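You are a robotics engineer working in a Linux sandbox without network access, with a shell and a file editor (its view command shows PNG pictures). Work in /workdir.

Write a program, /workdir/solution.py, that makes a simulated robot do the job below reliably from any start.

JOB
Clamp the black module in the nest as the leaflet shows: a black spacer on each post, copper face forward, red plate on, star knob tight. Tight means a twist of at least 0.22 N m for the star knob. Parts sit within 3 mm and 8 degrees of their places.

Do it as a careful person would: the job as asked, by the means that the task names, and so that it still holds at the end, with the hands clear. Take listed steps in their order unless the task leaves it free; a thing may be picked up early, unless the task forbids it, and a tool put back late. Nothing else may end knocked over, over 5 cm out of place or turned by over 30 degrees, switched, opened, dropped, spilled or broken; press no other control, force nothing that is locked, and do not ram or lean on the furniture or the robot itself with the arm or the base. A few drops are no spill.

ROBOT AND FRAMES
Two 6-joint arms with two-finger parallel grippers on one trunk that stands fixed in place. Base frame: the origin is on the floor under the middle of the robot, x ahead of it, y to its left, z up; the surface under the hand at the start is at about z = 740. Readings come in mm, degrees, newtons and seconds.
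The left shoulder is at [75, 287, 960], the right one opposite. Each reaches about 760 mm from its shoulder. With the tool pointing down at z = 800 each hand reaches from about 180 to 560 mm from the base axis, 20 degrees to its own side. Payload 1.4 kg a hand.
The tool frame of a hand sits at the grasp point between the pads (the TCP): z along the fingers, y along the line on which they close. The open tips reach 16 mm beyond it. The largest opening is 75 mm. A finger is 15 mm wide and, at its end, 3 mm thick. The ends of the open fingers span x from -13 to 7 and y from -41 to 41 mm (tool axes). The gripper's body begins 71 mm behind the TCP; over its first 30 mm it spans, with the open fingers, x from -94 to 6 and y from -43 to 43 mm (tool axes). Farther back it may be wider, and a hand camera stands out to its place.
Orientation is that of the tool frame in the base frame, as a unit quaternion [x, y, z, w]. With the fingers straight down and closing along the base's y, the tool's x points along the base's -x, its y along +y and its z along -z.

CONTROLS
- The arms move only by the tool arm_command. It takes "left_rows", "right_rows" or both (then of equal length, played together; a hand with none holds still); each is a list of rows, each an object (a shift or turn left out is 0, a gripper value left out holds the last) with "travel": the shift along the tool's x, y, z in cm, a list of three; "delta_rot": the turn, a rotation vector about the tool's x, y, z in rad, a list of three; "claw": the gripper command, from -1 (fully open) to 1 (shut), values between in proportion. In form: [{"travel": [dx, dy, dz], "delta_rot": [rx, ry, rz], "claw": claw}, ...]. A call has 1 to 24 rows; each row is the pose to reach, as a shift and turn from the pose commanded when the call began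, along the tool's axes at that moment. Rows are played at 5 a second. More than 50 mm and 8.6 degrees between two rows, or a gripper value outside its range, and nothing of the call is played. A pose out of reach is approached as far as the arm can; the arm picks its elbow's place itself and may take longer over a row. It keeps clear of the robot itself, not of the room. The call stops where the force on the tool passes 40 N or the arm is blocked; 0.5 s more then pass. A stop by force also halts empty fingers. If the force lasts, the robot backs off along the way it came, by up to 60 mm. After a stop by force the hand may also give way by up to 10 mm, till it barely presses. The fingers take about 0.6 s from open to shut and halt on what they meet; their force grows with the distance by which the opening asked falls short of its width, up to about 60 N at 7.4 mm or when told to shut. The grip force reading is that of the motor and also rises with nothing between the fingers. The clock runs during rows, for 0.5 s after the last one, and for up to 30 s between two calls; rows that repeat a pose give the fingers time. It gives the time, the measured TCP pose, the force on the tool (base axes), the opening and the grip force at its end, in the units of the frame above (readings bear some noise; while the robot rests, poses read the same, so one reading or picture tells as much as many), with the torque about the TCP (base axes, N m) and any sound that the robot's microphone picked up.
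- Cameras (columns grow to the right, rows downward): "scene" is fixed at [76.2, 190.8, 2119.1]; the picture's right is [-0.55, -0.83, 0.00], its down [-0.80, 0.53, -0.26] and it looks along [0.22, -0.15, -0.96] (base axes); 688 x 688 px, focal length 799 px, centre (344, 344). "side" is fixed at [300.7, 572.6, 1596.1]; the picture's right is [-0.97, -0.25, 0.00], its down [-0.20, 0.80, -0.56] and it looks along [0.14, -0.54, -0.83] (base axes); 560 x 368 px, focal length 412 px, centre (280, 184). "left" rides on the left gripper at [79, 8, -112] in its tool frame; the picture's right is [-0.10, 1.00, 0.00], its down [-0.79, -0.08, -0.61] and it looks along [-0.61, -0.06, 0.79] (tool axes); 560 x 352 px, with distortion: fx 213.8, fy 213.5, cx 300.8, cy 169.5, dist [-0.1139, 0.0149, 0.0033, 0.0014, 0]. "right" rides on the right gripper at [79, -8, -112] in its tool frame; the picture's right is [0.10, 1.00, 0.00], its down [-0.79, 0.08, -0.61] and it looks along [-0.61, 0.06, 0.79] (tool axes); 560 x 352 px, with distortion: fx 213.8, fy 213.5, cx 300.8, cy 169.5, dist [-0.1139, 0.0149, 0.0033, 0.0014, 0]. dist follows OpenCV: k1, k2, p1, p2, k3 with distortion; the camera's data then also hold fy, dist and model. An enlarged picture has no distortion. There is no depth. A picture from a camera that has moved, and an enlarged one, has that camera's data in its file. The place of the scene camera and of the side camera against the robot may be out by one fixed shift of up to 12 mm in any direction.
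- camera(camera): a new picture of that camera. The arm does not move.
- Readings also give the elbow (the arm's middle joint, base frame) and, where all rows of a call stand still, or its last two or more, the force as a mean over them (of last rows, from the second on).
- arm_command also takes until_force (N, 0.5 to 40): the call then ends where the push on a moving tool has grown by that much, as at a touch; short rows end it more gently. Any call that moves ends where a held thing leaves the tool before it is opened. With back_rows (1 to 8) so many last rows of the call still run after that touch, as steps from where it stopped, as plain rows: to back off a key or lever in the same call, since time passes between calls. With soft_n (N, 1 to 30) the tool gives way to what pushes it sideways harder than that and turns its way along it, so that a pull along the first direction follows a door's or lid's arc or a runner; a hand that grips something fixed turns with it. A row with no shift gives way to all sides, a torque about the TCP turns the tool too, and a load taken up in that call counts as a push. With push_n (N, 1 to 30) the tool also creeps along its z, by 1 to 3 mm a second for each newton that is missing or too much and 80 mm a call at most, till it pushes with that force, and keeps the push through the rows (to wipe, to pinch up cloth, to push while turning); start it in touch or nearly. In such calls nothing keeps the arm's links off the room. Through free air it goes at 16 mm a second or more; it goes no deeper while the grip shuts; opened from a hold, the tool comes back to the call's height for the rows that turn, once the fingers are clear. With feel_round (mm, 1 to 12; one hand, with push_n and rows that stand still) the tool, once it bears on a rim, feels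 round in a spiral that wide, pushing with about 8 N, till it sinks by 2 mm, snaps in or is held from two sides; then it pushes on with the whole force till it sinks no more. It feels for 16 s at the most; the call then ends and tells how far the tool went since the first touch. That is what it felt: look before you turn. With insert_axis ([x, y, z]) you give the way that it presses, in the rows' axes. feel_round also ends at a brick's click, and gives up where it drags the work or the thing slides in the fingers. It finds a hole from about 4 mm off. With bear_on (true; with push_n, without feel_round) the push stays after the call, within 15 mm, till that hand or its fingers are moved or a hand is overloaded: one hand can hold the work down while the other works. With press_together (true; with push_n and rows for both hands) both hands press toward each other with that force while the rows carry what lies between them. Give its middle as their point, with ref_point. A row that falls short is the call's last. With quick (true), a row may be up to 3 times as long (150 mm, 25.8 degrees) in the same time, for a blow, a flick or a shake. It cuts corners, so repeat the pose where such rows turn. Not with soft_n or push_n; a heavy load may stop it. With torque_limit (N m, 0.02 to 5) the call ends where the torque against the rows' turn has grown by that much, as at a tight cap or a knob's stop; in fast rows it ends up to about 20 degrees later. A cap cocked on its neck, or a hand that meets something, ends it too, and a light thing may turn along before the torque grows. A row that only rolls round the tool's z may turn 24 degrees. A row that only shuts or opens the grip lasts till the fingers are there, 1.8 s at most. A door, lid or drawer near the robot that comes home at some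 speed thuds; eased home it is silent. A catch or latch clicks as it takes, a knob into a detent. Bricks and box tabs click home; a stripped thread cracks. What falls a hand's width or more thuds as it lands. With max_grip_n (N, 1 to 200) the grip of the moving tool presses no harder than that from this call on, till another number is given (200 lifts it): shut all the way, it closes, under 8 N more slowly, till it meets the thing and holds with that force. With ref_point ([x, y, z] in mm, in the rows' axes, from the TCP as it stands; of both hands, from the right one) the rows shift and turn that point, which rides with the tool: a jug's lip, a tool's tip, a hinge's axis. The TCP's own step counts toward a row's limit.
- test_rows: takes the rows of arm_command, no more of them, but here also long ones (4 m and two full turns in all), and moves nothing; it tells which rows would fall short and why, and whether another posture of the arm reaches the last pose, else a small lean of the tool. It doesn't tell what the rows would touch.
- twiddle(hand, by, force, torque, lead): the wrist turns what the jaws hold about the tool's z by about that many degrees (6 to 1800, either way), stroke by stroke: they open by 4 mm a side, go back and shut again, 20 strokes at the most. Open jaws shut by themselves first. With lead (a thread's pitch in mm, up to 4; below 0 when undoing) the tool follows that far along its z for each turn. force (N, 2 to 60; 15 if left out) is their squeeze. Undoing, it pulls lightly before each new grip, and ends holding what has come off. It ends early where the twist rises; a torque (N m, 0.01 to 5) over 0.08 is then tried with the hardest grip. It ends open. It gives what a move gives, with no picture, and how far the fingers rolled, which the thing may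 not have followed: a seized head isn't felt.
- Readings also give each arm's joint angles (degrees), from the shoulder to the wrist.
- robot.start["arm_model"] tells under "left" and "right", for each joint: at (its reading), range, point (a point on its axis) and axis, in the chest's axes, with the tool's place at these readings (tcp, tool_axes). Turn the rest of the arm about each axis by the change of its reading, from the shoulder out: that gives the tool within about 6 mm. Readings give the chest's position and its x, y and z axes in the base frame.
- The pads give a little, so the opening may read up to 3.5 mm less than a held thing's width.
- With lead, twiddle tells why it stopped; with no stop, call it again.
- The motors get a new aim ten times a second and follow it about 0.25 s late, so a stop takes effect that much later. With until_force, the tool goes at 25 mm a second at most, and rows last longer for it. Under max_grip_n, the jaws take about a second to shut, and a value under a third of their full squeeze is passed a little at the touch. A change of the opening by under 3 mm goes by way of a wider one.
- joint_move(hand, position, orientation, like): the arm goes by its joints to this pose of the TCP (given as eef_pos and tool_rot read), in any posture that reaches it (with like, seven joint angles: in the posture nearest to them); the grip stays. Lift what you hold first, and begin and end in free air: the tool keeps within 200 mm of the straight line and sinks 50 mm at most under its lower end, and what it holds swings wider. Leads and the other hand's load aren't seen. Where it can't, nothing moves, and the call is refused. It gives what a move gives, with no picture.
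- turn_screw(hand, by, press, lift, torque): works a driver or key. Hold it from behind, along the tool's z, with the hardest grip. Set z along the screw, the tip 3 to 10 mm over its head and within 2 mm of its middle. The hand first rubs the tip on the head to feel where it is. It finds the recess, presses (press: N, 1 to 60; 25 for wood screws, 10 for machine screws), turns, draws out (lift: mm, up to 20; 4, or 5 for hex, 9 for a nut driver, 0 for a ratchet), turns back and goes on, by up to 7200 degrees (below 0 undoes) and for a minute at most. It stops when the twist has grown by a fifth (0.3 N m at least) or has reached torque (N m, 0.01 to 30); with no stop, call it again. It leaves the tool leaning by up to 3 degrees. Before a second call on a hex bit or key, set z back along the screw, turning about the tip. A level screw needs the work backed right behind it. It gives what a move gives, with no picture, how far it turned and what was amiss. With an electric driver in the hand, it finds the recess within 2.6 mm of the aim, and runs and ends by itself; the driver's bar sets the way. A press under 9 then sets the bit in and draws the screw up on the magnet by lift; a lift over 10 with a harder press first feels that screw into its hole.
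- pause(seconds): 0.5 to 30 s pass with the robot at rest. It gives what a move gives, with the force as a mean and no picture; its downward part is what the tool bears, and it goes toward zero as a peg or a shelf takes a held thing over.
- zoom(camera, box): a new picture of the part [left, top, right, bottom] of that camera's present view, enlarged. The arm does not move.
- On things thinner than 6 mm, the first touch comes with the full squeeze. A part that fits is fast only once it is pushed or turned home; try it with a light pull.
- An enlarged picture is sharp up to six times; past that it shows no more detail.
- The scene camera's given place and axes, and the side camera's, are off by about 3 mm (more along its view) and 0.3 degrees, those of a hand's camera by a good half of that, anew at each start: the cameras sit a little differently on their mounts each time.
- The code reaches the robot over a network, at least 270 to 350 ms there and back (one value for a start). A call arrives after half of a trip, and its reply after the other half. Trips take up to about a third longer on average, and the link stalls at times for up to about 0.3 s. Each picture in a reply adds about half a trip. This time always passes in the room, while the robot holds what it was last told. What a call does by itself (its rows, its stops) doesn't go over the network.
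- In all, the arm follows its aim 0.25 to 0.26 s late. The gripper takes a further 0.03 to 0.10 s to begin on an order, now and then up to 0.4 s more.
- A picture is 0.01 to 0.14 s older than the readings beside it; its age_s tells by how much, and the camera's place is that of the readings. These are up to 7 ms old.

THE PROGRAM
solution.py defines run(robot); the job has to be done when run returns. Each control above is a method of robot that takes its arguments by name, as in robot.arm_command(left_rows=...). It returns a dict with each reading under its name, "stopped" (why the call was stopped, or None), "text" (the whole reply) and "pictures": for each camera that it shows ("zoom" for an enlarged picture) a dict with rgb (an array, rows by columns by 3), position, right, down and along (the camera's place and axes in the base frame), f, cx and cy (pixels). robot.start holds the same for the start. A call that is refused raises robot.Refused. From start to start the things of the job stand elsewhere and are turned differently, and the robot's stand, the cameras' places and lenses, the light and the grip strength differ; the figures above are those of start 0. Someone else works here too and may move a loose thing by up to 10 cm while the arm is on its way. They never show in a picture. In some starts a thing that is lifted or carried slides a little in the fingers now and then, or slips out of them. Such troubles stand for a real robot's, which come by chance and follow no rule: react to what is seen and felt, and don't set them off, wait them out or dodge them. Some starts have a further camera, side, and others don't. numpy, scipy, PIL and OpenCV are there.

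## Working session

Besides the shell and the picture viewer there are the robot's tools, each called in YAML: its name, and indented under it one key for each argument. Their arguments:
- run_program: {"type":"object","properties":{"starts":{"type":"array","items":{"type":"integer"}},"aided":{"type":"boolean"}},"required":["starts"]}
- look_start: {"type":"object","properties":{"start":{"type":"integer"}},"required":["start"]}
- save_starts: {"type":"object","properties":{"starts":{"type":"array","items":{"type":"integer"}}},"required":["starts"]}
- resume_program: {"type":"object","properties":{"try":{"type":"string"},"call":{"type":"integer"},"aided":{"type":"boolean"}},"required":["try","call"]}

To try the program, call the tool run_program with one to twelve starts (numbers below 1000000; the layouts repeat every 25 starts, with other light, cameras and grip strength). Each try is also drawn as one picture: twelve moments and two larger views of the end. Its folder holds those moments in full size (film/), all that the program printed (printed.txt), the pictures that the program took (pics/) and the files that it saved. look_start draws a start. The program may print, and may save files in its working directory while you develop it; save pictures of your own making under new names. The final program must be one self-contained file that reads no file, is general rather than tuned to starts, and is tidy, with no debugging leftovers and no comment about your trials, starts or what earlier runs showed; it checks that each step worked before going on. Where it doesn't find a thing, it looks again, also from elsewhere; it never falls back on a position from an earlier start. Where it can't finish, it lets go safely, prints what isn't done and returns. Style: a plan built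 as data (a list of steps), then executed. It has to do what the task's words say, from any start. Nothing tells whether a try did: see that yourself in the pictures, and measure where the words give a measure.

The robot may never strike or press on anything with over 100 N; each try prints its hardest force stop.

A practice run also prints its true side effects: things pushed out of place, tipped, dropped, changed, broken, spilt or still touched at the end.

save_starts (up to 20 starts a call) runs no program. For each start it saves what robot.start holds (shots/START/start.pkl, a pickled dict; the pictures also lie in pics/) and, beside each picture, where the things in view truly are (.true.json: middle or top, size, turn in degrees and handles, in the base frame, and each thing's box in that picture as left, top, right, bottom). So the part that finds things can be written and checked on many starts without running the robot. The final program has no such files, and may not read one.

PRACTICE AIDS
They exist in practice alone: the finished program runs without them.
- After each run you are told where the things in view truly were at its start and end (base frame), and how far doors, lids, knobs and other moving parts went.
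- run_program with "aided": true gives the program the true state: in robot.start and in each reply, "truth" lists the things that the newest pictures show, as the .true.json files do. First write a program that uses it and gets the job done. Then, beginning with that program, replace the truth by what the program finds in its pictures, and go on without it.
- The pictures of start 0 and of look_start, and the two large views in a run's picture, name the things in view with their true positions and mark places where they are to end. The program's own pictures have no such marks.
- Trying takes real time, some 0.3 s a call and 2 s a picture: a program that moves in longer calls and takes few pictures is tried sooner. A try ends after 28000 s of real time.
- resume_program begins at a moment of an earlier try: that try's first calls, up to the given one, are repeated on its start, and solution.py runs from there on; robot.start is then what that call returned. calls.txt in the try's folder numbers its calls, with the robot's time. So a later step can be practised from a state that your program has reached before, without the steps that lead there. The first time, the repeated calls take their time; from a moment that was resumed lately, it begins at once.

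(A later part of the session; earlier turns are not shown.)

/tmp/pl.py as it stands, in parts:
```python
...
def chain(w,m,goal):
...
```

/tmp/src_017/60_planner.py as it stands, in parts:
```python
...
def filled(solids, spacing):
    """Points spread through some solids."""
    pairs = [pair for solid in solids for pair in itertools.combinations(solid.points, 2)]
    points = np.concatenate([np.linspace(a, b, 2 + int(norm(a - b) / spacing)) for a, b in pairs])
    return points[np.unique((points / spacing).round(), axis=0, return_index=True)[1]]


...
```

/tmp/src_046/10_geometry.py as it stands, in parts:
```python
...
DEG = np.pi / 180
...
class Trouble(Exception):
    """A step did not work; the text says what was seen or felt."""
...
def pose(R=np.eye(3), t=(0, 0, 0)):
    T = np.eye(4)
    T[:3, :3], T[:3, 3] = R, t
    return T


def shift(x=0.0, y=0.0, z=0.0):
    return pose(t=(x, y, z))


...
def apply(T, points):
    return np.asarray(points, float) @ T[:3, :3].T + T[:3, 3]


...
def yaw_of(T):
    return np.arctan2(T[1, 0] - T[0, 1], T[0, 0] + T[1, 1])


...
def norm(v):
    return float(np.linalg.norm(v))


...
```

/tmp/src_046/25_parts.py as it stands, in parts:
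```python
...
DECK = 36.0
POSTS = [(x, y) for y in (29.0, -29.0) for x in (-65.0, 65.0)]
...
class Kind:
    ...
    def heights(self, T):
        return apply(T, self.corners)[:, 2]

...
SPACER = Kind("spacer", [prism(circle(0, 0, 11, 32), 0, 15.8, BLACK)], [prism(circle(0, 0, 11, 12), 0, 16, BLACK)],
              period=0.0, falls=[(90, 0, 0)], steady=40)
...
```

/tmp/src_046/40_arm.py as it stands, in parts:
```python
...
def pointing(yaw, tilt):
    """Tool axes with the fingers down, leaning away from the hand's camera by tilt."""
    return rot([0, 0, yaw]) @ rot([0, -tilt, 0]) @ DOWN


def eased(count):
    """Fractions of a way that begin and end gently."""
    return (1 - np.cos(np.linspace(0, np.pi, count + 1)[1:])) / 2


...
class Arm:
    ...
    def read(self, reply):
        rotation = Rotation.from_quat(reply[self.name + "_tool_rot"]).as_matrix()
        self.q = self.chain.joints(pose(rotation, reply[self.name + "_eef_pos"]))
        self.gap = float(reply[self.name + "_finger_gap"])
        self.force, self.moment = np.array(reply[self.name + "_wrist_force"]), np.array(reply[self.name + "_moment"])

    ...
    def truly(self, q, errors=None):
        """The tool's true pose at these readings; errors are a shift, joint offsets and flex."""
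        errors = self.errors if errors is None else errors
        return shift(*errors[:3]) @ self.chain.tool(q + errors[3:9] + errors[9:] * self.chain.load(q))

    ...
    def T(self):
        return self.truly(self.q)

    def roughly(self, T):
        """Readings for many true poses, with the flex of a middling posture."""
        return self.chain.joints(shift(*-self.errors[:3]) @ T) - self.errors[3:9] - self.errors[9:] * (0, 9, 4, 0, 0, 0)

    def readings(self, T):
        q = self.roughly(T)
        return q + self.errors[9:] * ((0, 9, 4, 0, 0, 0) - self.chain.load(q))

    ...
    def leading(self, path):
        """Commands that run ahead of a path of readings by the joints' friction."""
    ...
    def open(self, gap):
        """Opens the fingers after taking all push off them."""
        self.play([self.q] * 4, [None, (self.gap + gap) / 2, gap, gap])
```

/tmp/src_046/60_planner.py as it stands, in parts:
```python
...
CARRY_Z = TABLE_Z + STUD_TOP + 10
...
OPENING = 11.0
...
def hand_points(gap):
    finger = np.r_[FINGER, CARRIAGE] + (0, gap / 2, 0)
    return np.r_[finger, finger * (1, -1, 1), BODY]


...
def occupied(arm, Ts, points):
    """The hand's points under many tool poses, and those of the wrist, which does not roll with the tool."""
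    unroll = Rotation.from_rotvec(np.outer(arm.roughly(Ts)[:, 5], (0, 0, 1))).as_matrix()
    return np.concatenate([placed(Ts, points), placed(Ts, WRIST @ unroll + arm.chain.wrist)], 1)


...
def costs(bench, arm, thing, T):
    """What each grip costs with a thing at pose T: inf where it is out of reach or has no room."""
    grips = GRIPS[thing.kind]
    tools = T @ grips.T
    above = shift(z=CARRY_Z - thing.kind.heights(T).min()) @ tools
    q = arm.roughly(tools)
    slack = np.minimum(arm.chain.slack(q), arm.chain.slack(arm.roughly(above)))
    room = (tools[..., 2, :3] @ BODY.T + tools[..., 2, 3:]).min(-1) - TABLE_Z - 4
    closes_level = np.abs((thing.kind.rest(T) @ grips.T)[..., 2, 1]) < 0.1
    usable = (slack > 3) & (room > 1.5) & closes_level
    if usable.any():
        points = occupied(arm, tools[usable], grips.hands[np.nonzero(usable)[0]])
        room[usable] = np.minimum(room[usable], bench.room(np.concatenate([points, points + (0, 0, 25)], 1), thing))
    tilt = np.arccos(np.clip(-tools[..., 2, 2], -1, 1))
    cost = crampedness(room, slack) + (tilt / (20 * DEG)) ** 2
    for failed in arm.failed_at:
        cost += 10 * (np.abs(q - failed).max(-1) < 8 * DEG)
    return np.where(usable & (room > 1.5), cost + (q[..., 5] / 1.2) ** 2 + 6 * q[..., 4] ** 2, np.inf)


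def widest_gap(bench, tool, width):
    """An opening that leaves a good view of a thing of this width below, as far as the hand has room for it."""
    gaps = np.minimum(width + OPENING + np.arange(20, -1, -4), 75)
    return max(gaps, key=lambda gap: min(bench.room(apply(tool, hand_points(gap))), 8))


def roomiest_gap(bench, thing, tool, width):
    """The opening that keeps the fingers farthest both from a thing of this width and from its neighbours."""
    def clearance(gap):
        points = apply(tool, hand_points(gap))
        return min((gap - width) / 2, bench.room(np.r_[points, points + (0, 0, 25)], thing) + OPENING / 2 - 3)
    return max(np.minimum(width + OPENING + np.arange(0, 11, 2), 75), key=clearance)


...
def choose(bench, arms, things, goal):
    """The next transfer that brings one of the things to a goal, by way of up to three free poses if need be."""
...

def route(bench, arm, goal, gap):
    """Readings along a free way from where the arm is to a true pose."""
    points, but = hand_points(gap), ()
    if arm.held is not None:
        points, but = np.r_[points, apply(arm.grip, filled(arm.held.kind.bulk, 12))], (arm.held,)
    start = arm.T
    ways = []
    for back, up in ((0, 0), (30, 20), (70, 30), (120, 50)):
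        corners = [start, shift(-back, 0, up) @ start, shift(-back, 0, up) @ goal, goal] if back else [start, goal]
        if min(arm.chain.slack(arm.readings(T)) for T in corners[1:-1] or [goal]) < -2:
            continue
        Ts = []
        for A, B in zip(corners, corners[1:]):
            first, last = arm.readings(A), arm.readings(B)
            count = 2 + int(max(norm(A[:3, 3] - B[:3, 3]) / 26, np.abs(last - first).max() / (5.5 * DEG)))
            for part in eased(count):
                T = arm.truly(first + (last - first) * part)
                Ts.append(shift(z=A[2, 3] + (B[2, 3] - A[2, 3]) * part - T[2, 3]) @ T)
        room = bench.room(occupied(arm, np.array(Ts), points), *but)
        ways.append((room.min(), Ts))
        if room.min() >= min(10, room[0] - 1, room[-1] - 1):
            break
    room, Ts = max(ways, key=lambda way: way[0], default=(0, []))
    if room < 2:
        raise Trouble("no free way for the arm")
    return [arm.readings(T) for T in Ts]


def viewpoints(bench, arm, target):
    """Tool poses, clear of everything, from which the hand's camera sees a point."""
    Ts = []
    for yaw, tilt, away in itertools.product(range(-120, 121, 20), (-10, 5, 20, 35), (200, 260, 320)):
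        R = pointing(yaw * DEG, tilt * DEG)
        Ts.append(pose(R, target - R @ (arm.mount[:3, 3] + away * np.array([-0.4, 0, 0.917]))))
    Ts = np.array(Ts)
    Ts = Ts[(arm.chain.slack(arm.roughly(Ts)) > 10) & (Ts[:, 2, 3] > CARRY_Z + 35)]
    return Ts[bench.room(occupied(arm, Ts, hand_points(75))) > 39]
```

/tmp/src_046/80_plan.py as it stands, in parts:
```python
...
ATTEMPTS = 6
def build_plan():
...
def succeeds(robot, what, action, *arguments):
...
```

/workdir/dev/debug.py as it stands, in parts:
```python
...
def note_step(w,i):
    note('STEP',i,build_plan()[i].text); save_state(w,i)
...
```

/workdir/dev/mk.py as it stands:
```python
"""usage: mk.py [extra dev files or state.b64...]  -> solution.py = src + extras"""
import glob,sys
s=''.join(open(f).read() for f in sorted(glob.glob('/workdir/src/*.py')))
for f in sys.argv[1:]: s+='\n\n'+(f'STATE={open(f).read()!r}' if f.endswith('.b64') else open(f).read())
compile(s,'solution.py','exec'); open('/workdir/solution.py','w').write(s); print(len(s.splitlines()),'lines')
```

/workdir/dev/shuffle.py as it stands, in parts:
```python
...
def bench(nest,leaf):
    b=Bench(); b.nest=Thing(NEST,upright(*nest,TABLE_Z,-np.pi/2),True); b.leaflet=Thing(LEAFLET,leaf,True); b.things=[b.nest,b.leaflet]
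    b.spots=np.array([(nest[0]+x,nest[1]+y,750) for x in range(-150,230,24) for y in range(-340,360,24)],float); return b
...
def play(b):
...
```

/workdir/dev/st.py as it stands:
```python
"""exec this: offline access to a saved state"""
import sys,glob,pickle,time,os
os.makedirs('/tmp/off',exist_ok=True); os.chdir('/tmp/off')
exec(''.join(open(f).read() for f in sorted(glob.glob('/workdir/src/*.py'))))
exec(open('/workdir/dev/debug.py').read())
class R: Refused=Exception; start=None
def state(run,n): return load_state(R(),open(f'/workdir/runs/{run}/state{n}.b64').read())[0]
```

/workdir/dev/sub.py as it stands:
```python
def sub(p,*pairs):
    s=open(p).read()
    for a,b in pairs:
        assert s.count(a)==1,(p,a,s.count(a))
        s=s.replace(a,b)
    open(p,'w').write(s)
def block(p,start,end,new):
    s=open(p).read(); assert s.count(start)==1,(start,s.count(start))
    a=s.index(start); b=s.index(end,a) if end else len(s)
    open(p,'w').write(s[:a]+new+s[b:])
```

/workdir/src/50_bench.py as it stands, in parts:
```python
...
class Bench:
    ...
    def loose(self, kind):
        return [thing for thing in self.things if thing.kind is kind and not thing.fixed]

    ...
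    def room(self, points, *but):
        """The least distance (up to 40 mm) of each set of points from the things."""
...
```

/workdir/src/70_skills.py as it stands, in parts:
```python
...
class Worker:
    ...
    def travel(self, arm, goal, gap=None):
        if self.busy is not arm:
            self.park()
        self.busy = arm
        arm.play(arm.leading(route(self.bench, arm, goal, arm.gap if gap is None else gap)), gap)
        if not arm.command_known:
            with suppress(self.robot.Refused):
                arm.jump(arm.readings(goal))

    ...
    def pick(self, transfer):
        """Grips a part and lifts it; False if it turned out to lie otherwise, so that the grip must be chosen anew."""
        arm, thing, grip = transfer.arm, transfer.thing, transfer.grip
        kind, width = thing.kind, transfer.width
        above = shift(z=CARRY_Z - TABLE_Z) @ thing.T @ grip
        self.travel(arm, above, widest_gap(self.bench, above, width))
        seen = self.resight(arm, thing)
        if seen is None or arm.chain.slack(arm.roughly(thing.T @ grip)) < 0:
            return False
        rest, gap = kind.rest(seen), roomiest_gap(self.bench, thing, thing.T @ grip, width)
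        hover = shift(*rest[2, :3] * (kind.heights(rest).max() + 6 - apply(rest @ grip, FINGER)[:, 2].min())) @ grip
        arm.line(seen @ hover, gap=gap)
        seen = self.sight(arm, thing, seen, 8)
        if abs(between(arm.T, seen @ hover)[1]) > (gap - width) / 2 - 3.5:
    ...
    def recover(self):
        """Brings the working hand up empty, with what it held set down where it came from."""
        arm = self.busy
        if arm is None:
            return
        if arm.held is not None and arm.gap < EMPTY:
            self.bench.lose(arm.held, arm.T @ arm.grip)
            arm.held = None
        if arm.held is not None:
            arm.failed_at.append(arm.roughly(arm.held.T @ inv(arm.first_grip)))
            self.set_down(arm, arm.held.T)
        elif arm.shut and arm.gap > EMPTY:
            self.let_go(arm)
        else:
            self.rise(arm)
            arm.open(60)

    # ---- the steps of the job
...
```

View /workdir/runs/047_start40/film.png

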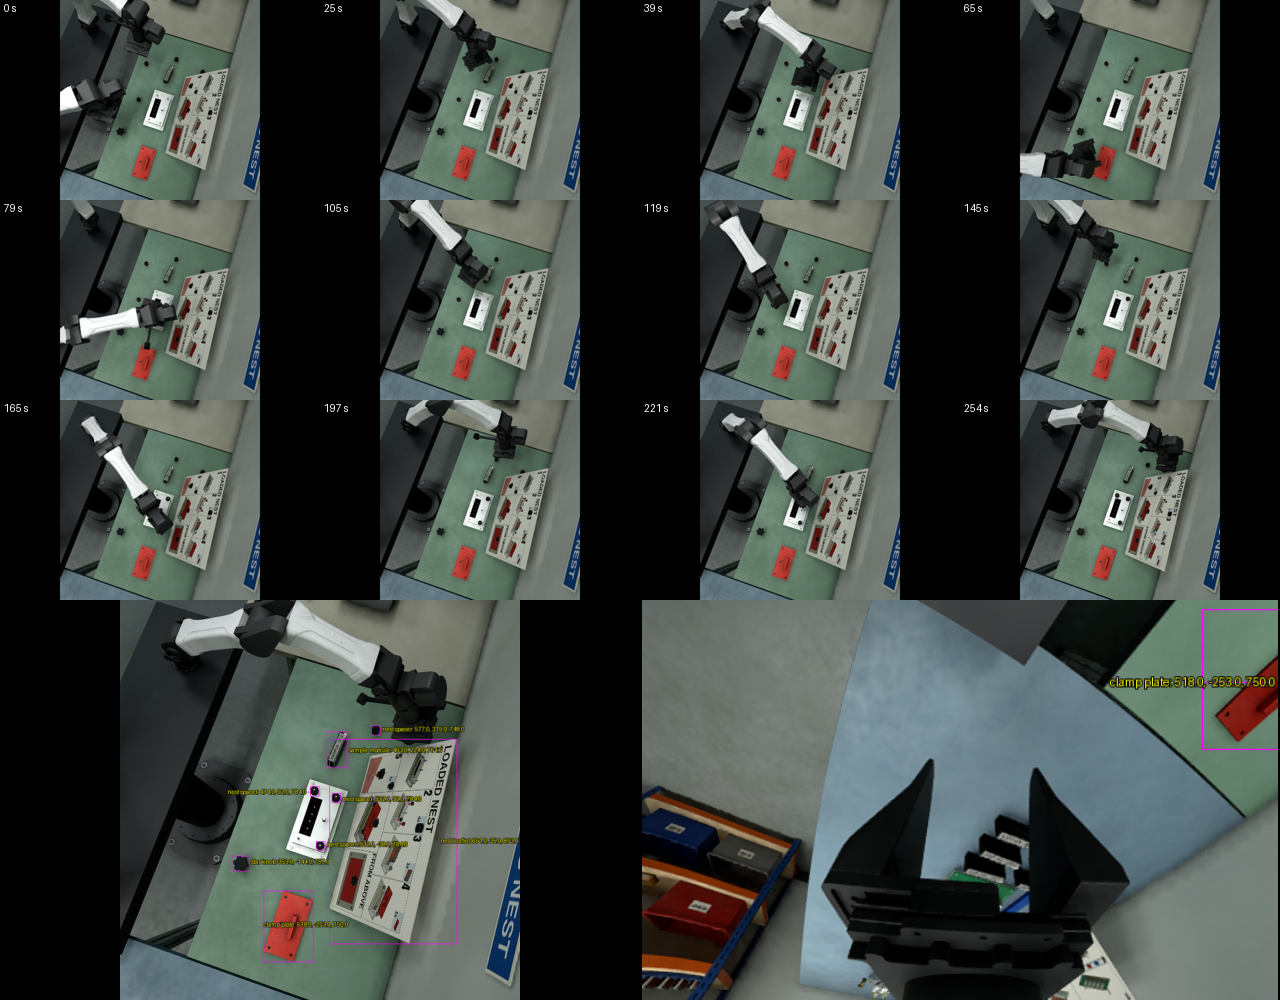

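```bash
cd /workdir; export OMP_NUM_THREADS=1; cat > /tmp/t4.py <<'E'
exec(open('/workdir/dev/st.py').read())
w=state('047_start40',127); a=w.busy
print(a.name,a.gap,a.T[:3,3])
for g in (10,20,33,40,50,60): print(g,w.bench.room(apply(a.T,hand_points(g))))
print(w.bench.leaflet.T[:3,3],yaw_of(w.bench.leaflet.T)/DEG)
E
python3 /tmp/t4.py; for r in 121 65; do echo == $r; awk '/STEP 6/{f=1} /STEP 7/{f=0} f' runs/047_start$r/log.txt | grep -v "STATE\|sight_nest\|confirm\| sight " | cut -c1-120 | head -32; done; grep -h spots runs/047*/log.txt; cat dev/cont.py
```

```text
left 59.9 [658.6 304.7 836.9]
10 1.4795510140962733
20 1.4795510140962733
33 1.4795510140962733
40 1.3083188879865872
50 -2.0565264897216196
60 -4.334576613952805
[594.   33.8 740. ] -87.56218872058133
== 121
[219] STEP 6 put the red plate on
[219] transfer plate right False 20 37.29 [ 569.6 -291.3  740. ] [ 0.  0. 10.]
[228] shut [-0.3  1.5 -1.2 -0.2 -0.4  0.1] 11.7
[234] setting 2 3.54 [-2.1 -2.4  2.5]
[236] transfer plate right True 33 18.43 [468. -16. 740.] [ 0.  0. 10.]
[246] shut [-0.6  0.4  0.1 -0.1 -0.2  0. ] 59.6
[249]  fit 84 sight_held 0.51 87 [ 0.  -0.5 -0.5 -0.  -0.1  0.1]
[249]  fit 85 sight_held 0.9 158 [ 0.1 -2.6 -4.8 -8.1 -0.1  0.1]
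[249] TROUBLE put the red plate on the plate has slid in the fingers
[253] setting 2 9.66 [-1.5 -1.1  2.6]
[255] STEP 6 put the red plate on
[255] transfer plate right True 38 18.97 [466.4 -21.8 740. ] [ 0.  0. 10.]
[263] shut [-0.5  0.2 -0.6  0.2  0.1 -0.1] 59.5
[266]  fit 90 sight_held 0.84 140 [ 0.2  0.   0.3 -0.2 -0.1 -0.1]
[266]  fit 91 sight_held 0.85 142 [ 0.2 -0.1  0.3 -0.2 -0.1 -0.1]
[269] above [ 1.5 -1.7 28.5] [0. 0.]
[271] trimmed [-0.5  0.2 26.5]
[272] down [-0.3 -0.9 18.8] [0.2 0.9 0.7]
[273] down [-0.  -0.6  6.7] [-5.1 -3.2 -0.6]
[274] down [-0.4 -0.8 -1.3] [-0.3  1.2  2.6]
[275]  fit 94 sight_held 0.91 125 [ 0.2  0.2  0.3 -0.1 -0.1 -0.1]
[275]  fit 95 sight_held 0.91 124 [ 0.2  0.1  0.3 -0.1 -0.1 -0.2]
[275] seen [-0.2 -0.6 -1. ] [-0.3  1.2  2.6]
== 65
[183] STEP 6 put the red plate on
[183] transfer plate right True 20 19.97 [ 523.5 -253.3  740. ] [ 0.  0. 10.]
[195] shut [-0.7  1.3 -0.2 -0.1 -0.1  0. ] 11.9
[200]  fit 73 sight_held 0.27 42 [ 0.9 -0.  -0.3 -0.1  0.  -0.2]
[200]  fit 74 sight_held 0.99 146 [ -3.3   0.  -10.5  -0.2   1.1  -0.1]
[200] TROUBLE put the red plate on the plate has slid in the fingers
[206] setting 2 9.48 [-2.8 -0.2  4.4]
[208] STEP 6 put the red plate on
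[208] transfer plate right True 33 24.27 [ 521.2 -254.7  740. ] [ 0.  0. 10.]
[217] shut [-0.9  1.9 -0.2 -0.4 -0.1  0.2] 11.6
[222]  fit 79 sight_held 1.0 164 [-0.9  0.2  0.7  0.2  0.2 -0.1]
[226] above [ 0.5 -1.7 27.1] [0. 0.]
[229] trimmed [-0.6  1.3 28.9]
[230] down [ 0.8 -1.5 14.8] [ 1.3  0.8 -0.6]
[231] down [ 0.5 -1.2  1.7] [-2.4 -0.8 -0.4]
[232] down [ 0.1  0.3 -0.2] [-6.3 -2.9 -1.2]
[233]  fit 82 sight_held 1.0 181 [-0.9 -0.4  0.7 -0.1  0.1 -0.1]
[233] seen [-0.8 -0.1  0.5] [-6.3 -2.9 -1.2]
[6] spots 397 [ 468. -352.  750.] [804. 344. 750.]
[6] spots 387 [ 420. -328.  750.] [732. 392. 750.]
[7] spots 423 [ 324. -352.  750.] [684. 368. 750.]
[7] spots 429 [ 324. -424.  750.] [660. 272. 750.]
[6] spots 499 [ 324. -448.  750.] [732. 272. 750.]
[6] spots 409 [ 372. -496.  750.] [708. 224. 750.]
[7] spots 489 [ 372. -328.  750.] [732. 392. 750.]
[6] spots 496 [ 372. -328.  750.] [732. 392. 750.]
# practice: go on with the plan from a saved state
def run(robot):
    worker,first=load_state(robot,STATE); robot=worker.robot; plan=build_plan()
    for done, step in list(enumerate(plan))[first:globals().get('LAST',99)+1]:
        for _ in range(3):
            note_step(worker, done)
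            if succeeds(robot, step.text, step.skill, worker, *step.arguments): break
            for _ in range(3):
                if succeeds(robot, "free the hand", worker.recover): break
        else:
            print('gave up'); return
    print('done')
```

```bash
cd /workdir; export OMP_NUM_THREADS=1; cat > /tmp/e4.py <<'E'
exec(open('/workdir/dev/sub.py').read())
P='/workdir/src/60_planner.py'; S='/workdir/src/70_skills.py'
sub(P,
("""    above = shift(z=CARRY_Z - thing.kind.heights(T).min()) @ tools
    q = arm.roughly(tools)
    slack = np.minimum(arm.chain.slack(q), arm.chain.slack(arm.roughly(above)))
""","""    lift = CARRY_Z - thing.kind.heights(T).min()
    q = arm.roughly(tools)
    slack = np.minimum(arm.chain.slack(q), arm.chain.slack(arm.roughly(shift(z=lift) @ tools)))
"""),
("""        room[usable] = np.minimum(room[usable], bench.room(np.concatenate([points, points + (0, 0, 25)], 1), thing))
""","""        swept = np.concatenate([points + (0, 0, up) for up in (0, 25, lift)], 1)
        room[usable] = np.minimum(room[usable], bench.room(swept, thing))
"""))
block(P,'def widest_gap(','def roomiest_gap(','''def widest_gap(bench, tool, least, most):
    """The widest opening between two limits for which the hand has room."""
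    gaps = np.minimum(np.linspace(most, least, 6), 75)
    return max(gaps, key=lambda gap: min(bench.room(apply(tool, hand_points(gap))), 8))


''')
block(P,'def route(','def viewpoints(','''def sweeping(arm, corners):
    """True poses from corner to corner, with the joints turning evenly and the height changing evenly."""
    Ts = []
    for A, B in zip(corners, corners[1:]):
        first, last = arm.readings(A), arm.readings(B)
        count = 2 + int(max(norm(A[:3, 3] - B[:3, 3]) / 26, np.abs(last - first).max() / (5.5 * DEG)))
        for part in eased(count):
            T = arm.truly(first + (last - first) * part)
            Ts.append(shift(z=A[2, 3] + (B[2, 3] - A[2, 3]) * part - T[2, 3]) @ T)
    return np.array(Ts)


def route(bench, arm, goal, gap=None):
    """Readings and openings along a free way from where the arm is to a true pose.

    The fingers change to the given opening once there is room for it. The way may lead out of a tight spot.
    """
    def room_along(Ts, opening):
        points = hand_points(opening)
        if arm.held is not None:
            points = np.r_[points, apply(arm.grip, filled(arm.held.kind.bulk, 12))]
        return bench.room(occupied(arm, Ts, points), arm.held)

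    start, ways = arm.T, []
    for back, up in ((0, 0), (30, 20), (70, 30), (120, 50)):
        corners = [start, shift(-back, 0, up) @ start, shift(-back, 0, up) @ goal, goal] if back else [start, goal]
        if min(arm.chain.slack(arm.readings(T)) for T in corners[1:-1] or [goal]) < -2:
            continue
        Ts = sweeping(arm, corners)
        room, change = room_along(Ts, arm.gap), 0
        if gap is not None:
            changed = room_along(Ts, gap)
            change = np.argmax(changed >= np.minimum(room, 8))
            room[change:] = changed[change:]
        leaving = np.logical_and.accumulate((room < 2) & (room > room[0] - 1))
        room[:-1][leaving[:-1]] = 2
        ways.append((room.min(), Ts, change))
        if room.min() >= np.clip(min(room[0], room[-1]) - 1, 2, 10):
            break
    room, Ts, change = max(ways, key=lambda way: way[0], default=(0, [], 0))
    if room < 2:
        raise Trouble("no free way for the arm")
    return [arm.readings(T) for T in Ts], [None] * change + [gap] * (len(Ts) - change)


''')
sub(S,
("""        arm.play(arm.leading(route(self.bench, arm, goal, arm.gap if gap is None else gap)), gap)
""","""        path, gaps = route(self.bench, arm, goal, gap)
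        arm.play(arm.leading(path), gaps)
"""),
("widest_gap(self.bench, above, width))","widest_gap(self.bench, above, width + OPENING, width + OPENING + 20))"),
("""            arm.open(60)
""","""            arm.open(widest_gap(self.bench, arm.T, 20, 60))
"""))
E
python3 /tmp/e4.py; cat > /tmp/t5.py <<'E'
exec(open('/workdir/dev/st.py').read())
w=state('047_start40',127); a=w.busy
turn=65*DEG; park=pose(pointing(turn, 0), a.chain.base + 215 * np.array([np.cos(turn), np.sin(turn), 0]))
def show(goal,gap):
    try:
        p,g=route(w.bench,a,goal,gap); print(len(p),g[:6],np.array([w.bench.room(apply(a.truly(q),hand_points(a.gap if x is None else x))) for q,x in zip(p,g)]).round()[:14])
    except Trouble as t: print(t)
for g0 in (60,33):
    a.gap=g0; show(park,None)
    for t in ([666,306,740],apply(w.bench.nest.T,(-280,-50,0)),apply(w.bench.nest.T,(-90,-50,0))):
        o=viewpoints(w.bench,a,np.array(t,float)); eyes=(o@a.mount)[:,:3,3]-t
        order=np.argsort(np.hypot(*eyes[:, :2].T) - eyes[:, 2] + 40 * np.abs(a.roughly(o)[:, 5])); show(o[order[0]],60)
w=state('047_start40',121); t=choose(w.bench,w.arms,w.bench.loose(SPACER),w.bench.nest.T@shift(*POSTS[3],DECK)); print(t.cost,t.final)
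E
python3 /tmp/t5.py; time python3 dev/shuffle.py src 0 0
```

```text
23 [None, None, None, None, None, None] [-4.  5. 21. 40. 40. 40. 40. 40. 40. 40. 40. 40. 40. 40.]
6 [60, 60, 60, 60, 60, 60] [-6.  7. 18. 40. 40. 40.]
11 [60, 60, 60, 60, 60, 60] [-4.  3. 15. 33. 40. 40. 40. 40. 40. 40. 40.]
24 [60, 60, 60, 60, 60, 60] [-6.  6. 15. 15. 14.  9. 13. 25. 37. 40. 40. 40. 40. 40.]
23 [None, None, None, None, None, None] [ 5. 15. 31. 40. 40. 40. 40. 40. 40. 40. 40. 40. 40. 40.]
6 [None, 60, 60, 60, 60, 60] [ 1.  7. 18. 40. 40. 40.]
11 [None, 60, 60, 60, 60, 60] [-0.  3. 15. 33. 40. 40. 40. 40. 40. 40. 40.]
24 [None, 60, 60, 60, 60, 60] [ 2.  6. 15. 15. 14.  9. 13. 25. 37. 40. 40. 40. 40. 40.]
28.145824081528204 True
0 sL27:19 sR27:21 sL20:17 sL27:20 mR44:29 pR44:25 kL33:15 TL38:11 0s
1 sL10:16 sR20:18 sL0:16 sL20:20 mL0:23 pR10:13 kL10:10 TL10:8 1s
2 sL20:17 sR20:17 sL10:16 sL27:19 mR10:18 pR0:11 kR10:10 TR10:7 0s
3 sR20:17 sR10:16 sL10:16 sR27:19 mR0:17 pR0:14 kR10:10 TR10:7 0s
4 sR20:17 sR20:17 sR20:18 sR27:19 mR0:22 pR10:12 kR10:10 TR10:8 0s
5 sR33:21 sR20:18 sR20:18 sR33:23 mL20:40> mR27:22 pR20:13 kR27:13 TR27:9 1s
6 sR27:20 sR20:17 sR27:19 sL20:33> sR10:16 mR20:20 pR0:17 kR20:12 TR27:9 0s
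7 sR20:17 sR10:16 sL10:16 sR10:16 mL0:33> mR0:17 pR20:14 kR10:10 TR10:7 1s
8 sL27:19 sR10:17 sL20:17 sR27:19 mR0:29 pR10:11 kR20:11 TR20:8 0s
9 sL20:17 sL27:20 sL10:16 sL20:17 mL20:21 pR20:33> pL20:14 kR27:13 TL27:9 1s
10 sL10:16 sL20:18 sL0:15 sL10:16 mL0:22 pR10:13 kR27:15 TL10:8 0s
11 sL20:17 sR20:18 sL10:16 sL20:17 mL0:37> mR27:21 pR27:16 kL20:11 TL27:9 1s
12 sR27:19 sR10:18 sL20:17 sL33:22 mR27:23 pR10:14 kR20:11 TR20:8 0s
13 sL10:16 sR20:18 sL0:15 sL38:28 mR10:18 pR10:28> pL10:12 kR20:11 TL10:8 1s
14 sL20:18 sL33:21 sL10:16 sL20:18 mR0:41> mL27:22 pR0:28> pL20:13 kL27:13 TL27:9 1s
15 sL20:17 sL27:20 sL10:16 HOOKL:inf sL33:25 mL10:22 pR27:22 kL20:12 TL27:9 0s
16 sR20:17 sR10:16 sL10:16 sL27:19 mL10:33> mR0:17 pR0:11 kR10:10 TR10:7 1s
17 sL20:18 sR20:21 sL10:16 sL27:19 mR20:20 pR20:15 kR20:12 TR27:9 0s
18 sL10:16 sL20:17 sL0:15 sL10:16 mL0:34> mL0:18 pR0:27> pL10:11 kL10:10 TL10:7 1s
19 sL27:19 sR10:20 sL20:17 sL33:22 mR10:17 pR10:11 kR20:11 TR20:8 0s
20 sR27:20 sR33:22 sL33:21 sL27:36> sR10:17 mR0:22 pR20:14 kR20:12 TR27:9 0s
21 sL38:24 sR33:22 sL27:20 HOOKL:inf HOOKL:57 sL27:38> sR27:19 mR55:41 pR20:38> pR38:19 kR38:18 TR50:14 1s
22 sL20:17 sR27:19 sL10:16 sL20:17 mL20:19 pR27:15 kL20:11 TL27:9 0s
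23 sR27:19 sR10:16 sR20:17 sL33:21 mR10:20 pR20:17 kR20:11 TR20:8 0s
24 sR20:17 sR10:16 sL20:18 sR38:23 mR0:26 pR10:13 kR10:10 TR10:8 0s
real	0m12.411s
user	0m11.839s
sys	0m0.568s
```

```bash
cd /workdir; export OMP_NUM_THREADS=1; python3 dev/mk.py dev/debug.py runs/047_start40/state127.b64 dev/cont.py
```

```text
1861 lines
```

resume_program:
  try: "047_start40"
  call: 127

```text
start 40: the program ran to its end; ended at 786 s after 227 calls; force stops 0; side effects: none; picture: runs/048_start40/film.png
truly, at the start (base frame, mm): sample module middle [493.0, 224.0, 761.0], turned 85.0 degrees; clamp plate middle [518.0, -253.0, 750.0], turned 90.0 degrees; nest spacer middle [357.0, 251.0, 748.0], turned -148.0 degrees; nest spacer middle [507.0, 327.0, 748.0], turned -49.0 degrees; nest spacer middle [666.0, 301.0, 748.0], turned 97.0 degrees; nest spacer middle [384.0, 46.0, 748.0], turned 36.0 degrees; star knob middle [353.0, -144.0, 757.0], turned -54.0 degrees
truly, at the end (base frame, mm): sample module middle [485.0, 26.0, 771.0], turned -90.0 degrees; clamp plate middle [504.0, 28.0, 802.0], turned -90.0 degrees; nest spacer middle [532.0, -38.0, 784.0], turned -166.0 degrees; nest spacer middle [474.0, 92.0, 784.0], turned -87.0 degrees; nest spacer middle [474.0, -38.0, 784.0], turned 50.0 degrees; nest spacer middle [532.0, 92.0, 784.0], turned 46.0 degrees; star knob middle [521.0, 27.0, 815.0], turned -101.0 degrees; long sleeve middle [448.0, -675.0, 773.0], turned -90.0 degrees; electronic load middle [433.0, 770.0, 799.0], turned -90.0 degrees; long sleeve middle [513.0, -675.0, 773.0], turned -90.0 degrees
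done
```

```bash
cd /workdir; export OMP_NUM_THREADS=1; grep -n "def note_step" -A8 dev/debug.py; grep -n "def run\|succeeds" dev/debug.py; cat > /tmp/e5.py <<'E'
exec(open('/workdir/dev/sub.py').read())
block('/workdir/src/80_plan.py','def run(robot):',None,'''def carry_out(robot, worker, step):
    """Tries a step until it works, and frees the hand after each failure."""
    for _ in range(ATTEMPTS):
        note_step(worker, [other.text for other in build_plan()].index(step.text))
        if succeeds(robot, step.text, step.skill, worker, *step.arguments):
            return True
        freed = any(succeeds(robot, "free the hand", worker.recover) for _ in range(3))
        if not freed and worker.busy.held is not None:
            break
    return False


def run(robot):
    worker, plan = Worker(robot), build_plan()
    for done, step in enumerate(plan):
        if not carry_out(robot, worker, step):
            succeeds(robot, "take the hands clear", worker.park)
            print("Not done: " + "; ".join(step.text for step in plan[done:]))
            return
    print("The module is clamped and the knob is tight.")
''')
E
python3 /tmp/e5.py; python3 dev/mk.py dev/debug.py; cp -r src /tmp/src_049
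```

```text
54:def note_step(w,i):
55-    note('STEP',i,build_plan()[i].text); save_state(w,i)
56-_run=run
57-def run(robot):
58-    global TIGHT,GUARD
59-    PROBE(robot)
60-    _run(_Spy(robot))
61-def PROBE(robot): pass
57:def run(robot):
1850 lines
```

run_program:
  starts: [205,206,207,208,209,210,211,212,213,214,215,216]

```text
start 205: the program ran to its end; ended at 780 s after 375 calls; force stops 0; side effects: none; picture: runs/049_start205/film.png
truly, at the start (base frame, mm): sample module middle [583.0, 237.0, 761.0], turned 154.0 degrees; clamp plate middle [520.0, -330.0, 750.0], turned -69.0 degrees; nest spacer middle [441.0, 177.0, 748.0], turned 136.0 degrees; nest spacer middle [384.0, 123.0, 748.0], turned 5.0 degrees; nest spacer middle [484.0, 82.0, 748.0], turned 44.0 degrees; nest spacer middle [402.0, -110.0, 748.0], turned -117.0 degrees; star knob middle [408.0, 1.0, 757.0], turned 89.0 degrees
truly, at the end (base frame, mm): sample module middle [534.0, -73.0, 771.0], turned -90.0 degrees; clamp plate middle [554.0, -72.0, 802.0], turned -90.0 degrees; nest spacer middle [524.0, -138.0, 784.0], turned 103.0 degrees; nest spacer middle [524.0, -8.0, 784.0], turned -13.0 degrees; nest spacer middle [582.0, -8.0, 784.0], turned 34.0 degrees; nest spacer middle [582.0, -138.0, 784.0], turned -131.0 degrees; star knob middle [571.0, -73.0, 815.0], turned -8.0 degrees; electronic load middle [483.0, 670.0, 799.0], turned -90.0 degrees
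The module is clamped and the knob is tight.

start 206: the program ran to its end; ended at 762 s after 361 calls; force stops 0; side effects: none; picture: runs/049_start206/film.png
truly, at the start (base frame, mm): sample module middle [464.0, 33.0, 761.0], turned -111.0 degrees; clamp plate middle [495.0, -400.0, 750.0], turned 38.0 degrees; nest spacer middle [413.0, -167.0, 748.0], turned 157.0 degrees; nest spacer middle [553.0, 124.0, 748.0], turned -170.0 degrees; nest spacer middle [396.0, -56.0, 748.0], turned 28.0 degrees; nest spacer middle [529.0, 14.0, 748.0], turned 118.0 degrees; star knob middle [473.0, -196.0, 757.0], turned -110.0 degrees; electronic load middle [483.0, 620.0, 799.0], turned -90.0 degrees
truly, at the end (base frame, mm): sample module middle [535.0, -123.0, 771.0], turned -90.0 degrees; clamp plate middle [552.0, -122.0, 802.0], turned -90.0 degrees; nest spacer middle [582.0, -58.0, 784.0], turned 163.0 degrees; nest spacer middle [524.0, -188.0, 784.0], turned 149.0 degrees; nest spacer middle [582.0, -188.0, 784.0], turned 0.0 degrees; nest spacer middle [524.0, -58.0, 784.0], turned 109.0 degrees; star knob middle [571.0, -123.0, 815.0], turned -153.0 degrees; electronic load middle [483.0, 620.0, 799.0], turned -90.0 degrees
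The module is clamped and the knob is tight.

start 207: the program ran to its end; ended at 815 s after 352 calls; force stops 0; side effects: none; picture: runs/049_start207/film.png
truly, at the start (base frame, mm): sample module middle [441.0, 135.0, 761.0], turned 172.0 degrees; clamp plate middle [586.0, -265.0, 750.0], turned -155.0 degrees; nest spacer middle [302.0, -78.0, 748.0], turned 77.0 degrees; nest spacer middle [440.0, 70.0, 748.0], turned 179.0 degrees; nest spacer middle [293.0, 125.0, 748.0], turned 25.0 degrees; nest spacer middle [344.0, 19.0, 748.0], turned -120.0 degrees; star knob middle [262.0, 49.0, 757.0], turned 34.0 degrees; nest leaflet middle [641.0, 53.0, 873.0], turned -93.0 degrees
truly, at the end (base frame, mm): sample module middle [435.0, -73.0, 771.0], turned -90.0 degrees; clamp plate middle [454.0, -73.0, 802.0], turned -90.0 degrees; nest spacer middle [482.0, -138.0, 784.0], turned 60.0 degrees; nest spacer middle [424.0, -8.0, 784.0], turned 170.0 degrees; nest spacer middle [424.0, -138.0, 784.0], turned -3.0 degrees; nest spacer middle [482.0, -8.0, 784.0], turned -137.0 degrees; star knob middle [471.0, -73.0, 815.0], turned -131.0 degrees; electronic load middle [383.0, 670.0, 799.0], turned -90.0 degrees; long sleeve middle [398.0, -775.0, 773.0], turned -90.0 degrees
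Trouble (put a spacer on post 1): the spacer is not where it was seen
The module is clamped and the knob is tight.

start 208: the program ran to its end; ended at 726 s after 333 calls; force stops 0; side effects: none; picture: runs/049_start208/film.png
truly, at the start (base frame, mm): sample module middle [373.0, -154.0, 761.0], turned 59.0 degrees; clamp plate middle [475.0, -336.0, 750.0], turned -88.0 degrees; nest spacer middle [497.0, -222.0, 748.0], turned 106.0 degrees; nest spacer middle [504.0, 201.0, 748.0], turned 97.0 degrees; nest spacer middle [408.0, 142.0, 748.0], turned 102.0 degrees; nest spacer middle [532.0, 253.0, 748.0], turned 143.0 degrees; star knob middle [391.0, -319.0, 757.0], turned 83.0 degrees; electronic load middle [433.0, 670.0, 799.0], turned -90.0 degrees
truly, at the end (base frame, mm): sample module middle [484.0, -73.0, 771.0], turned -90.0 degrees; clamp plate middle [502.0, -73.0, 802.0], turned -90.0 degrees; nest spacer middle [532.0, -138.0, 784.0], turned 114.0 degrees; nest spacer middle [474.0, -138.0, 784.0], turned 62.0 degrees; nest spacer middle [532.0, -8.0, 784.0], turned 75.0 degrees; nest spacer middle [474.0, -8.0, 784.0], turned 118.0 degrees; star knob middle [521.0, -73.0, 815.0], turned 47.0 degrees; electronic load middle [433.0, 670.0, 799.0], turned -90.0 degrees; long sleeve middle [448.0, -775.0, 773.0], turned -90.0 degrees
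The module is clamped and the knob is tight.

start 209: the program ran to its end; ended at 765 s after 350 calls; force stops 0; side effects: none; picture: runs/049_start209/film.png
truly, at the start (base frame, mm): sample module middle [364.0, 200.0, 761.0], turned -94.0 degrees; clamp plate middle [563.0, -292.0, 750.0], turned 36.0 degrees; nest spacer middle [359.0, 321.0, 748.0], turned -31.0 degrees; nest spacer middle [410.0, 174.0, 748.0], turned -47.0 degrees; nest spacer middle [370.0, 104.0, 748.0], turned -90.0 degrees; nest spacer middle [606.0, 386.0, 748.0], turned -52.0 degrees; star knob middle [421.0, -106.0, 757.0], turned 157.0 degrees; long sleeve middle [448.0, -675.0, 773.0], turned -90.0 degrees; long sleeve middle [513.0, -675.0, 773.0], turned -90.0 degrees; nest leaflet middle [677.0, 31.0, 873.0], turned -95.0 degrees
truly, at the end (base frame, mm): sample module middle [485.0, 28.0, 771.0], turned -90.0 degrees; clamp plate middle [502.0, 27.0, 802.0], turned -90.0 degrees; nest spacer middle [532.0, 92.0, 784.0], turned -71.0 degrees; nest spacer middle [474.0, 92.0, 784.0], turned -58.0 degrees; nest spacer middle [532.0, -38.0, 784.0], turned -115.0 degrees; nest spacer middle [474.0, -38.0, 784.0], turned -110.0 degrees; star knob middle [521.0, 27.0, 815.0], turned 100.0 degrees; long sleeve middle [448.0, -675.0, 773.0], turned -90.0 degrees; electronic load middle [433.0, 770.0, 799.0], turned -90.0 degrees; long sleeve middle [513.0, -675.0, 773.0], turned -90.0 degrees
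The module is clamped and the knob is tight.

start 210: the program ran to its end; ended at 763 s after 340 calls; force stops 0; side effects: none; picture: runs/049_start210/film.png
truly, at the start (base frame, mm): sample module middle [348.0, 168.0, 761.0], turned 85.0 degrees; clamp plate middle [474.0, -275.0, 750.0], turned 148.0 degrees; nest spacer middle [301.0, 63.0, 748.0], turned 14.0 degrees; nest spacer middle [540.0, 318.0, 748.0], turned -157.0 degrees; nest spacer middle [314.0, 344.0, 748.0], turned 97.0 degrees; nest spacer middle [427.0, 210.0, 748.0], turned -97.0 degrees; star knob middle [385.0, 44.0, 757.0], turned 10.0 degrees; long sleeve middle [398.0, -675.0, 773.0], turned -90.0 degrees; long sleeve middle [463.0, -675.0, 773.0], turned -90.0 degrees
truly, at the end (base frame, mm): sample module middle [435.0, 27.0, 771.0], turned -90.0 degrees; clamp plate middle [452.0, 27.0, 802.0], turned -90.0 degrees; nest spacer middle [482.0, 92.0, 784.0], turned 40.0 degrees; nest spacer middle [424.0, -38.0, 784.0], turned 158.0 degrees; nest spacer middle [482.0, -38.0, 784.0], turned 49.0 degrees; nest spacer middle [424.0, 92.0, 784.0], turned -123.0 degrees; star knob middle [471.0, 27.0, 815.0], turned -3.0 degrees; long sleeve middle [398.0, -675.0, 773.0], turned -90.0 degrees; electronic load middle [383.0, 770.0, 799.0], turned -90.0 degrees; long sleeve middle [463.0, -675.0, 773.0], turned -90.0 degrees
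The module is clamped and the knob is tight.

start 211: the program ran to its end; ended at 802 s after 375 calls; force stops 0; side effects: none; picture: runs/049_start211/film.png
truly, at the start (base frame, mm): sample module middle [346.0, 184.0, 761.0], turned 98.0 degrees; clamp plate middle [463.0, -219.0, 750.0], turned 172.0 degrees; nest spacer middle [380.0, 77.0, 748.0], turned -75.0 degrees; nest spacer middle [401.0, 128.0, 748.0], turned -120.0 degrees; nest spacer middle [475.0, 195.0, 748.0], turned -28.0 degrees; nest spacer middle [568.0, 314.0, 748.0], turned 97.0 degrees; star knob middle [383.0, -107.0, 757.0], turned 17.0 degrees
truly, at the end (base frame, mm): sample module middle [485.0, 26.0, 771.0], turned -90.0 degrees; clamp plate middle [502.0, 26.0, 802.0], turned -90.0 degrees; nest spacer middle [532.0, 92.0, 784.0], turned -95.0 degrees; nest spacer middle [532.0, -38.0, 784.0], turned -165.0 degrees; nest spacer middle [474.0, 92.0, 784.0], turned -43.0 degrees; nest spacer middle [474.0, -38.0, 784.0], turned 44.0 degrees; star knob middle [521.0, 27.0, 815.0], turned -22.0 degrees; long sleeve middle [448.0, -675.0, 773.0], turned -90.0 degrees; electronic load middle [433.0, 770.0, 799.0], turned -90.0 degrees; long sleeve middle [513.0, -675.0, 773.0], turned -90.0 degrees
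Trouble (put a spacer on post 1): the spacer is not where it was seen
Trouble (put the red plate on): the right arm stopped in row 6 (right hand): the held thing left the tool; the commanded pose is now the measured one
The module is clamped and the knob is tight.

start 212: the program ran to its end; ended at 756 s after 336 calls; force stops 0; side effects: none; picture: runs/049_start212/film.png
truly, at the start (base frame, mm): sample module middle [445.0, 131.0, 761.0], turned -145.0 degrees; clamp plate middle [443.0, -273.0, 750.0], turned 13.0 degrees; nest spacer middle [522.0, 97.0, 748.0], turned 27.0 degrees; nest spacer middle [374.0, 276.0, 748.0], turned -166.0 degrees; nest spacer middle [322.0, 178.0, 748.0], turned -13.0 degrees; nest spacer middle [412.0, 56.0, 748.0], turned 109.0 degrees; star knob middle [420.0, -154.0, 757.0], turned 63.0 degrees; electronic load middle [433.0, 670.0, 799.0], turned -90.0 degrees; nest leaflet middle [683.0, -39.0, 873.0], turned -91.0 degrees
truly, at the end (base frame, mm): sample module middle [485.0, -73.0, 771.0], turned -90.0 degrees; clamp plate middle [503.0, -73.0, 802.0], turned -90.0 degrees; nest spacer middle [474.0, -7.0, 784.0], turned 6.0 degrees; nest spacer middle [532.0, -8.0, 784.0], turned 170.0 degrees; nest spacer middle [474.0, -138.0, 784.0], turned -44.0 degrees; nest spacer middle [532.0, -138.0, 784.0], turned 38.0 degrees; star knob middle [521.0, -73.0, 815.0], turned 11.0 degrees; electronic load middle [433.0, 670.0, 799.0], turned -90.0 degrees; long sleeve middle [448.0, -775.0, 773.0], turned -90.0 degrees
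The module is clamped and the knob is tight.

start 213: the program ran to its end; ended at 804 s after 369 calls; force stops 0; side effects: none; picture: runs/049_start213/film.png
truly, at the start (base frame, mm): sample module middle [330.0, -59.0, 761.0], turned -132.0 degrees; clamp plate middle [540.0, -279.0, 750.0], turned 76.0 degrees; nest spacer middle [597.0, 293.0, 748.0], turned 143.0 degrees; nest spacer middle [347.0, 212.0, 748.0], turned -140.0 degrees; nest spacer middle [356.0, 151.0, 748.0], turned 127.0 degrees; nest spacer middle [307.0, 53.0, 748.0], turned -30.0 degrees; star knob middle [430.0, -209.0, 757.0], turned -124.0 degrees; nest leaflet middle [626.0, 37.0, 873.0], turned -92.0 degrees
truly, at the end (base frame, mm): sample module middle [435.0, 26.0, 771.0], turned -90.0 degrees; clamp plate middle [453.0, 26.0, 802.0], turned -90.0 degrees; nest spacer middle [424.0, -38.0, 784.0], turned 95.0 degrees; nest spacer middle [424.0, 92.0, 784.0], turned -168.0 degrees; nest spacer middle [482.0, -38.0, 784.0], turned 96.0 degrees; nest spacer middle [482.0, 92.0, 784.0], turned -13.0 degrees; star knob middle [471.0, 27.0, 815.0], turned -150.0 degrees; long sleeve middle [398.0, -675.0, 773.0], turned -90.0 degrees; electronic load middle [383.0, 770.0, 799.0], turned -90.0 degrees; long sleeve middle [463.0, -675.0, 773.0], turned -90.0 degrees
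The module is clamped and the knob is tight.

start 214: the program ran to its end; ended at 831 s after 393 calls; force stops 0; side effects: none; picture: runs/049_start214/film.png
truly, at the start (base frame, mm): sample module middle [493.0, -83.0, 761.0], turned 121.0 degrees; clamp plate middle [469.0, -217.0, 750.0], turned 154.0 degrees; nest spacer middle [572.0, 398.0, 748.0], turned 91.0 degrees; nest spacer middle [429.0, 377.0, 748.0], turned -40.0 degrees; nest spacer middle [459.0, 123.0, 748.0], turned -87.0 degrees; nest spacer middle [445.0, 255.0, 748.0], turned 106.0 degrees; star knob middle [415.0, 9.0, 757.0], turned 24.0 degrees
truly, at the end (base frame, mm): sample module middle [536.0, 78.0, 771.0], turned -90.0 degrees; clamp plate middle [552.0, 78.0, 802.0], turned -90.0 degrees; nest spacer middle [524.0, 12.0, 784.0], turned 22.0 degrees; nest spacer middle [582.0, 142.0, 784.0], turned -72.0 degrees; nest spacer middle [524.0, 142.0, 784.0], turned -105.0 degrees; nest spacer middle [582.0, 12.0, 784.0], turned 80.0 degrees; star knob middle [571.0, 77.0, 815.0], turned 2.0 degrees; long sleeve middle [498.0, -625.0, 773.0], turned -90.0 degrees
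The module is clamped and the knob is tight.

start 215: the program ran to its end; ended at 805 s after 363 calls; force stops 0; side effects: none; picture: runs/049_start215/film.png
truly, at the start (base frame, mm): sample module middle [492.0, 224.0, 761.0], turned 85.0 degrees; clamp plate middle [518.0, -253.0, 750.0], turned 90.0 degrees; nest spacer middle [357.0, 251.0, 748.0], turned -148.0 degrees; nest spacer middle [507.0, 327.0, 748.0], turned -49.0 degrees; nest spacer middle [666.0, 302.0, 748.0], turned 97.0 degrees; nest spacer middle [384.0, 46.0, 748.0], turned 36.0 degrees; star knob middle [353.0, -143.0, 757.0], turned -54.0 degrees; nest leaflet middle [691.0, 41.0, 873.0], turned -87.0 degrees
truly, at the end (base frame, mm): sample module middle [485.0, 27.0, 771.0], turned -90.0 degrees; clamp plate middle [504.0, 27.0, 802.0], turned -90.0 degrees; nest spacer middle [474.0, 92.0, 784.0], turned -164.0 degrees; nest spacer middle [532.0, -38.0, 784.0], turned -79.0 degrees; nest spacer middle [474.0, -37.0, 784.0], turned 51.0 degrees; nest spacer middle [532.0, 93.0, 784.0], turned 45.0 degrees; star knob middle [521.0, 27.0, 815.0], turned -93.0 degrees; long sleeve middle [448.0, -675.0, 773.0], turned -90.0 degrees; electronic load middle [433.0, 770.0, 799.0], turned -90.0 degrees; long sleeve middle [513.0, -675.0, 773.0], turned -90.0 degrees
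Trouble (put the red plate on): the plate has slipped out
Trouble (free the hand): the right arm stopped in row 1 (right hand): the held thing left the tool; the commanded pose is now the measured one
The module is clamped and the knob is tight.

start 216: the program ran to its end; ended at 722 s after 324 calls; force stops 0; side effects: none; picture: runs/049_start216/film.png
truly, at the start (base frame, mm): sample module middle [318.0, -69.0, 761.0], turned 96.0 degrees; clamp plate middle [378.0, -381.0, 750.0], turned 178.0 degrees; nest spacer middle [359.0, 190.0, 748.0], turned 50.0 degrees; nest spacer middle [305.0, 190.0, 748.0], turned -54.0 degrees; nest spacer middle [290.0, 27.0, 748.0], turned -93.0 degrees; nest spacer middle [325.0, 106.0, 748.0], turned 140.0 degrees; star knob middle [498.0, -254.0, 757.0], turned 85.0 degrees; nest leaflet middle [624.0, 29.0, 873.0], turned -90.0 degrees
truly, at the end (base frame, mm): sample module middle [435.0, -72.0, 771.0], turned -90.0 degrees; clamp plate middle [453.0, -73.0, 802.0], turned -90.0 degrees; nest spacer middle [424.0, -138.0, 784.0], turned 24.0 degrees; nest spacer middle [424.0, -8.0, 784.0], turned -75.0 degrees; nest spacer middle [482.0, -138.0, 784.0], turned -116.0 degrees; nest spacer middle [482.0, -8.0, 784.0], turned 117.0 degrees; star knob middle [471.0, -73.0, 815.0], turned -21.0 degrees; electronic load middle [383.0, 670.0, 799.0], turned -90.0 degrees; long sleeve middle [398.0, -775.0, 773.0], turned -90.0 degrees
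Trouble (put a spacer on post 2): the spacer is not where it was seen
The module is clamped and the knob is tight.
```

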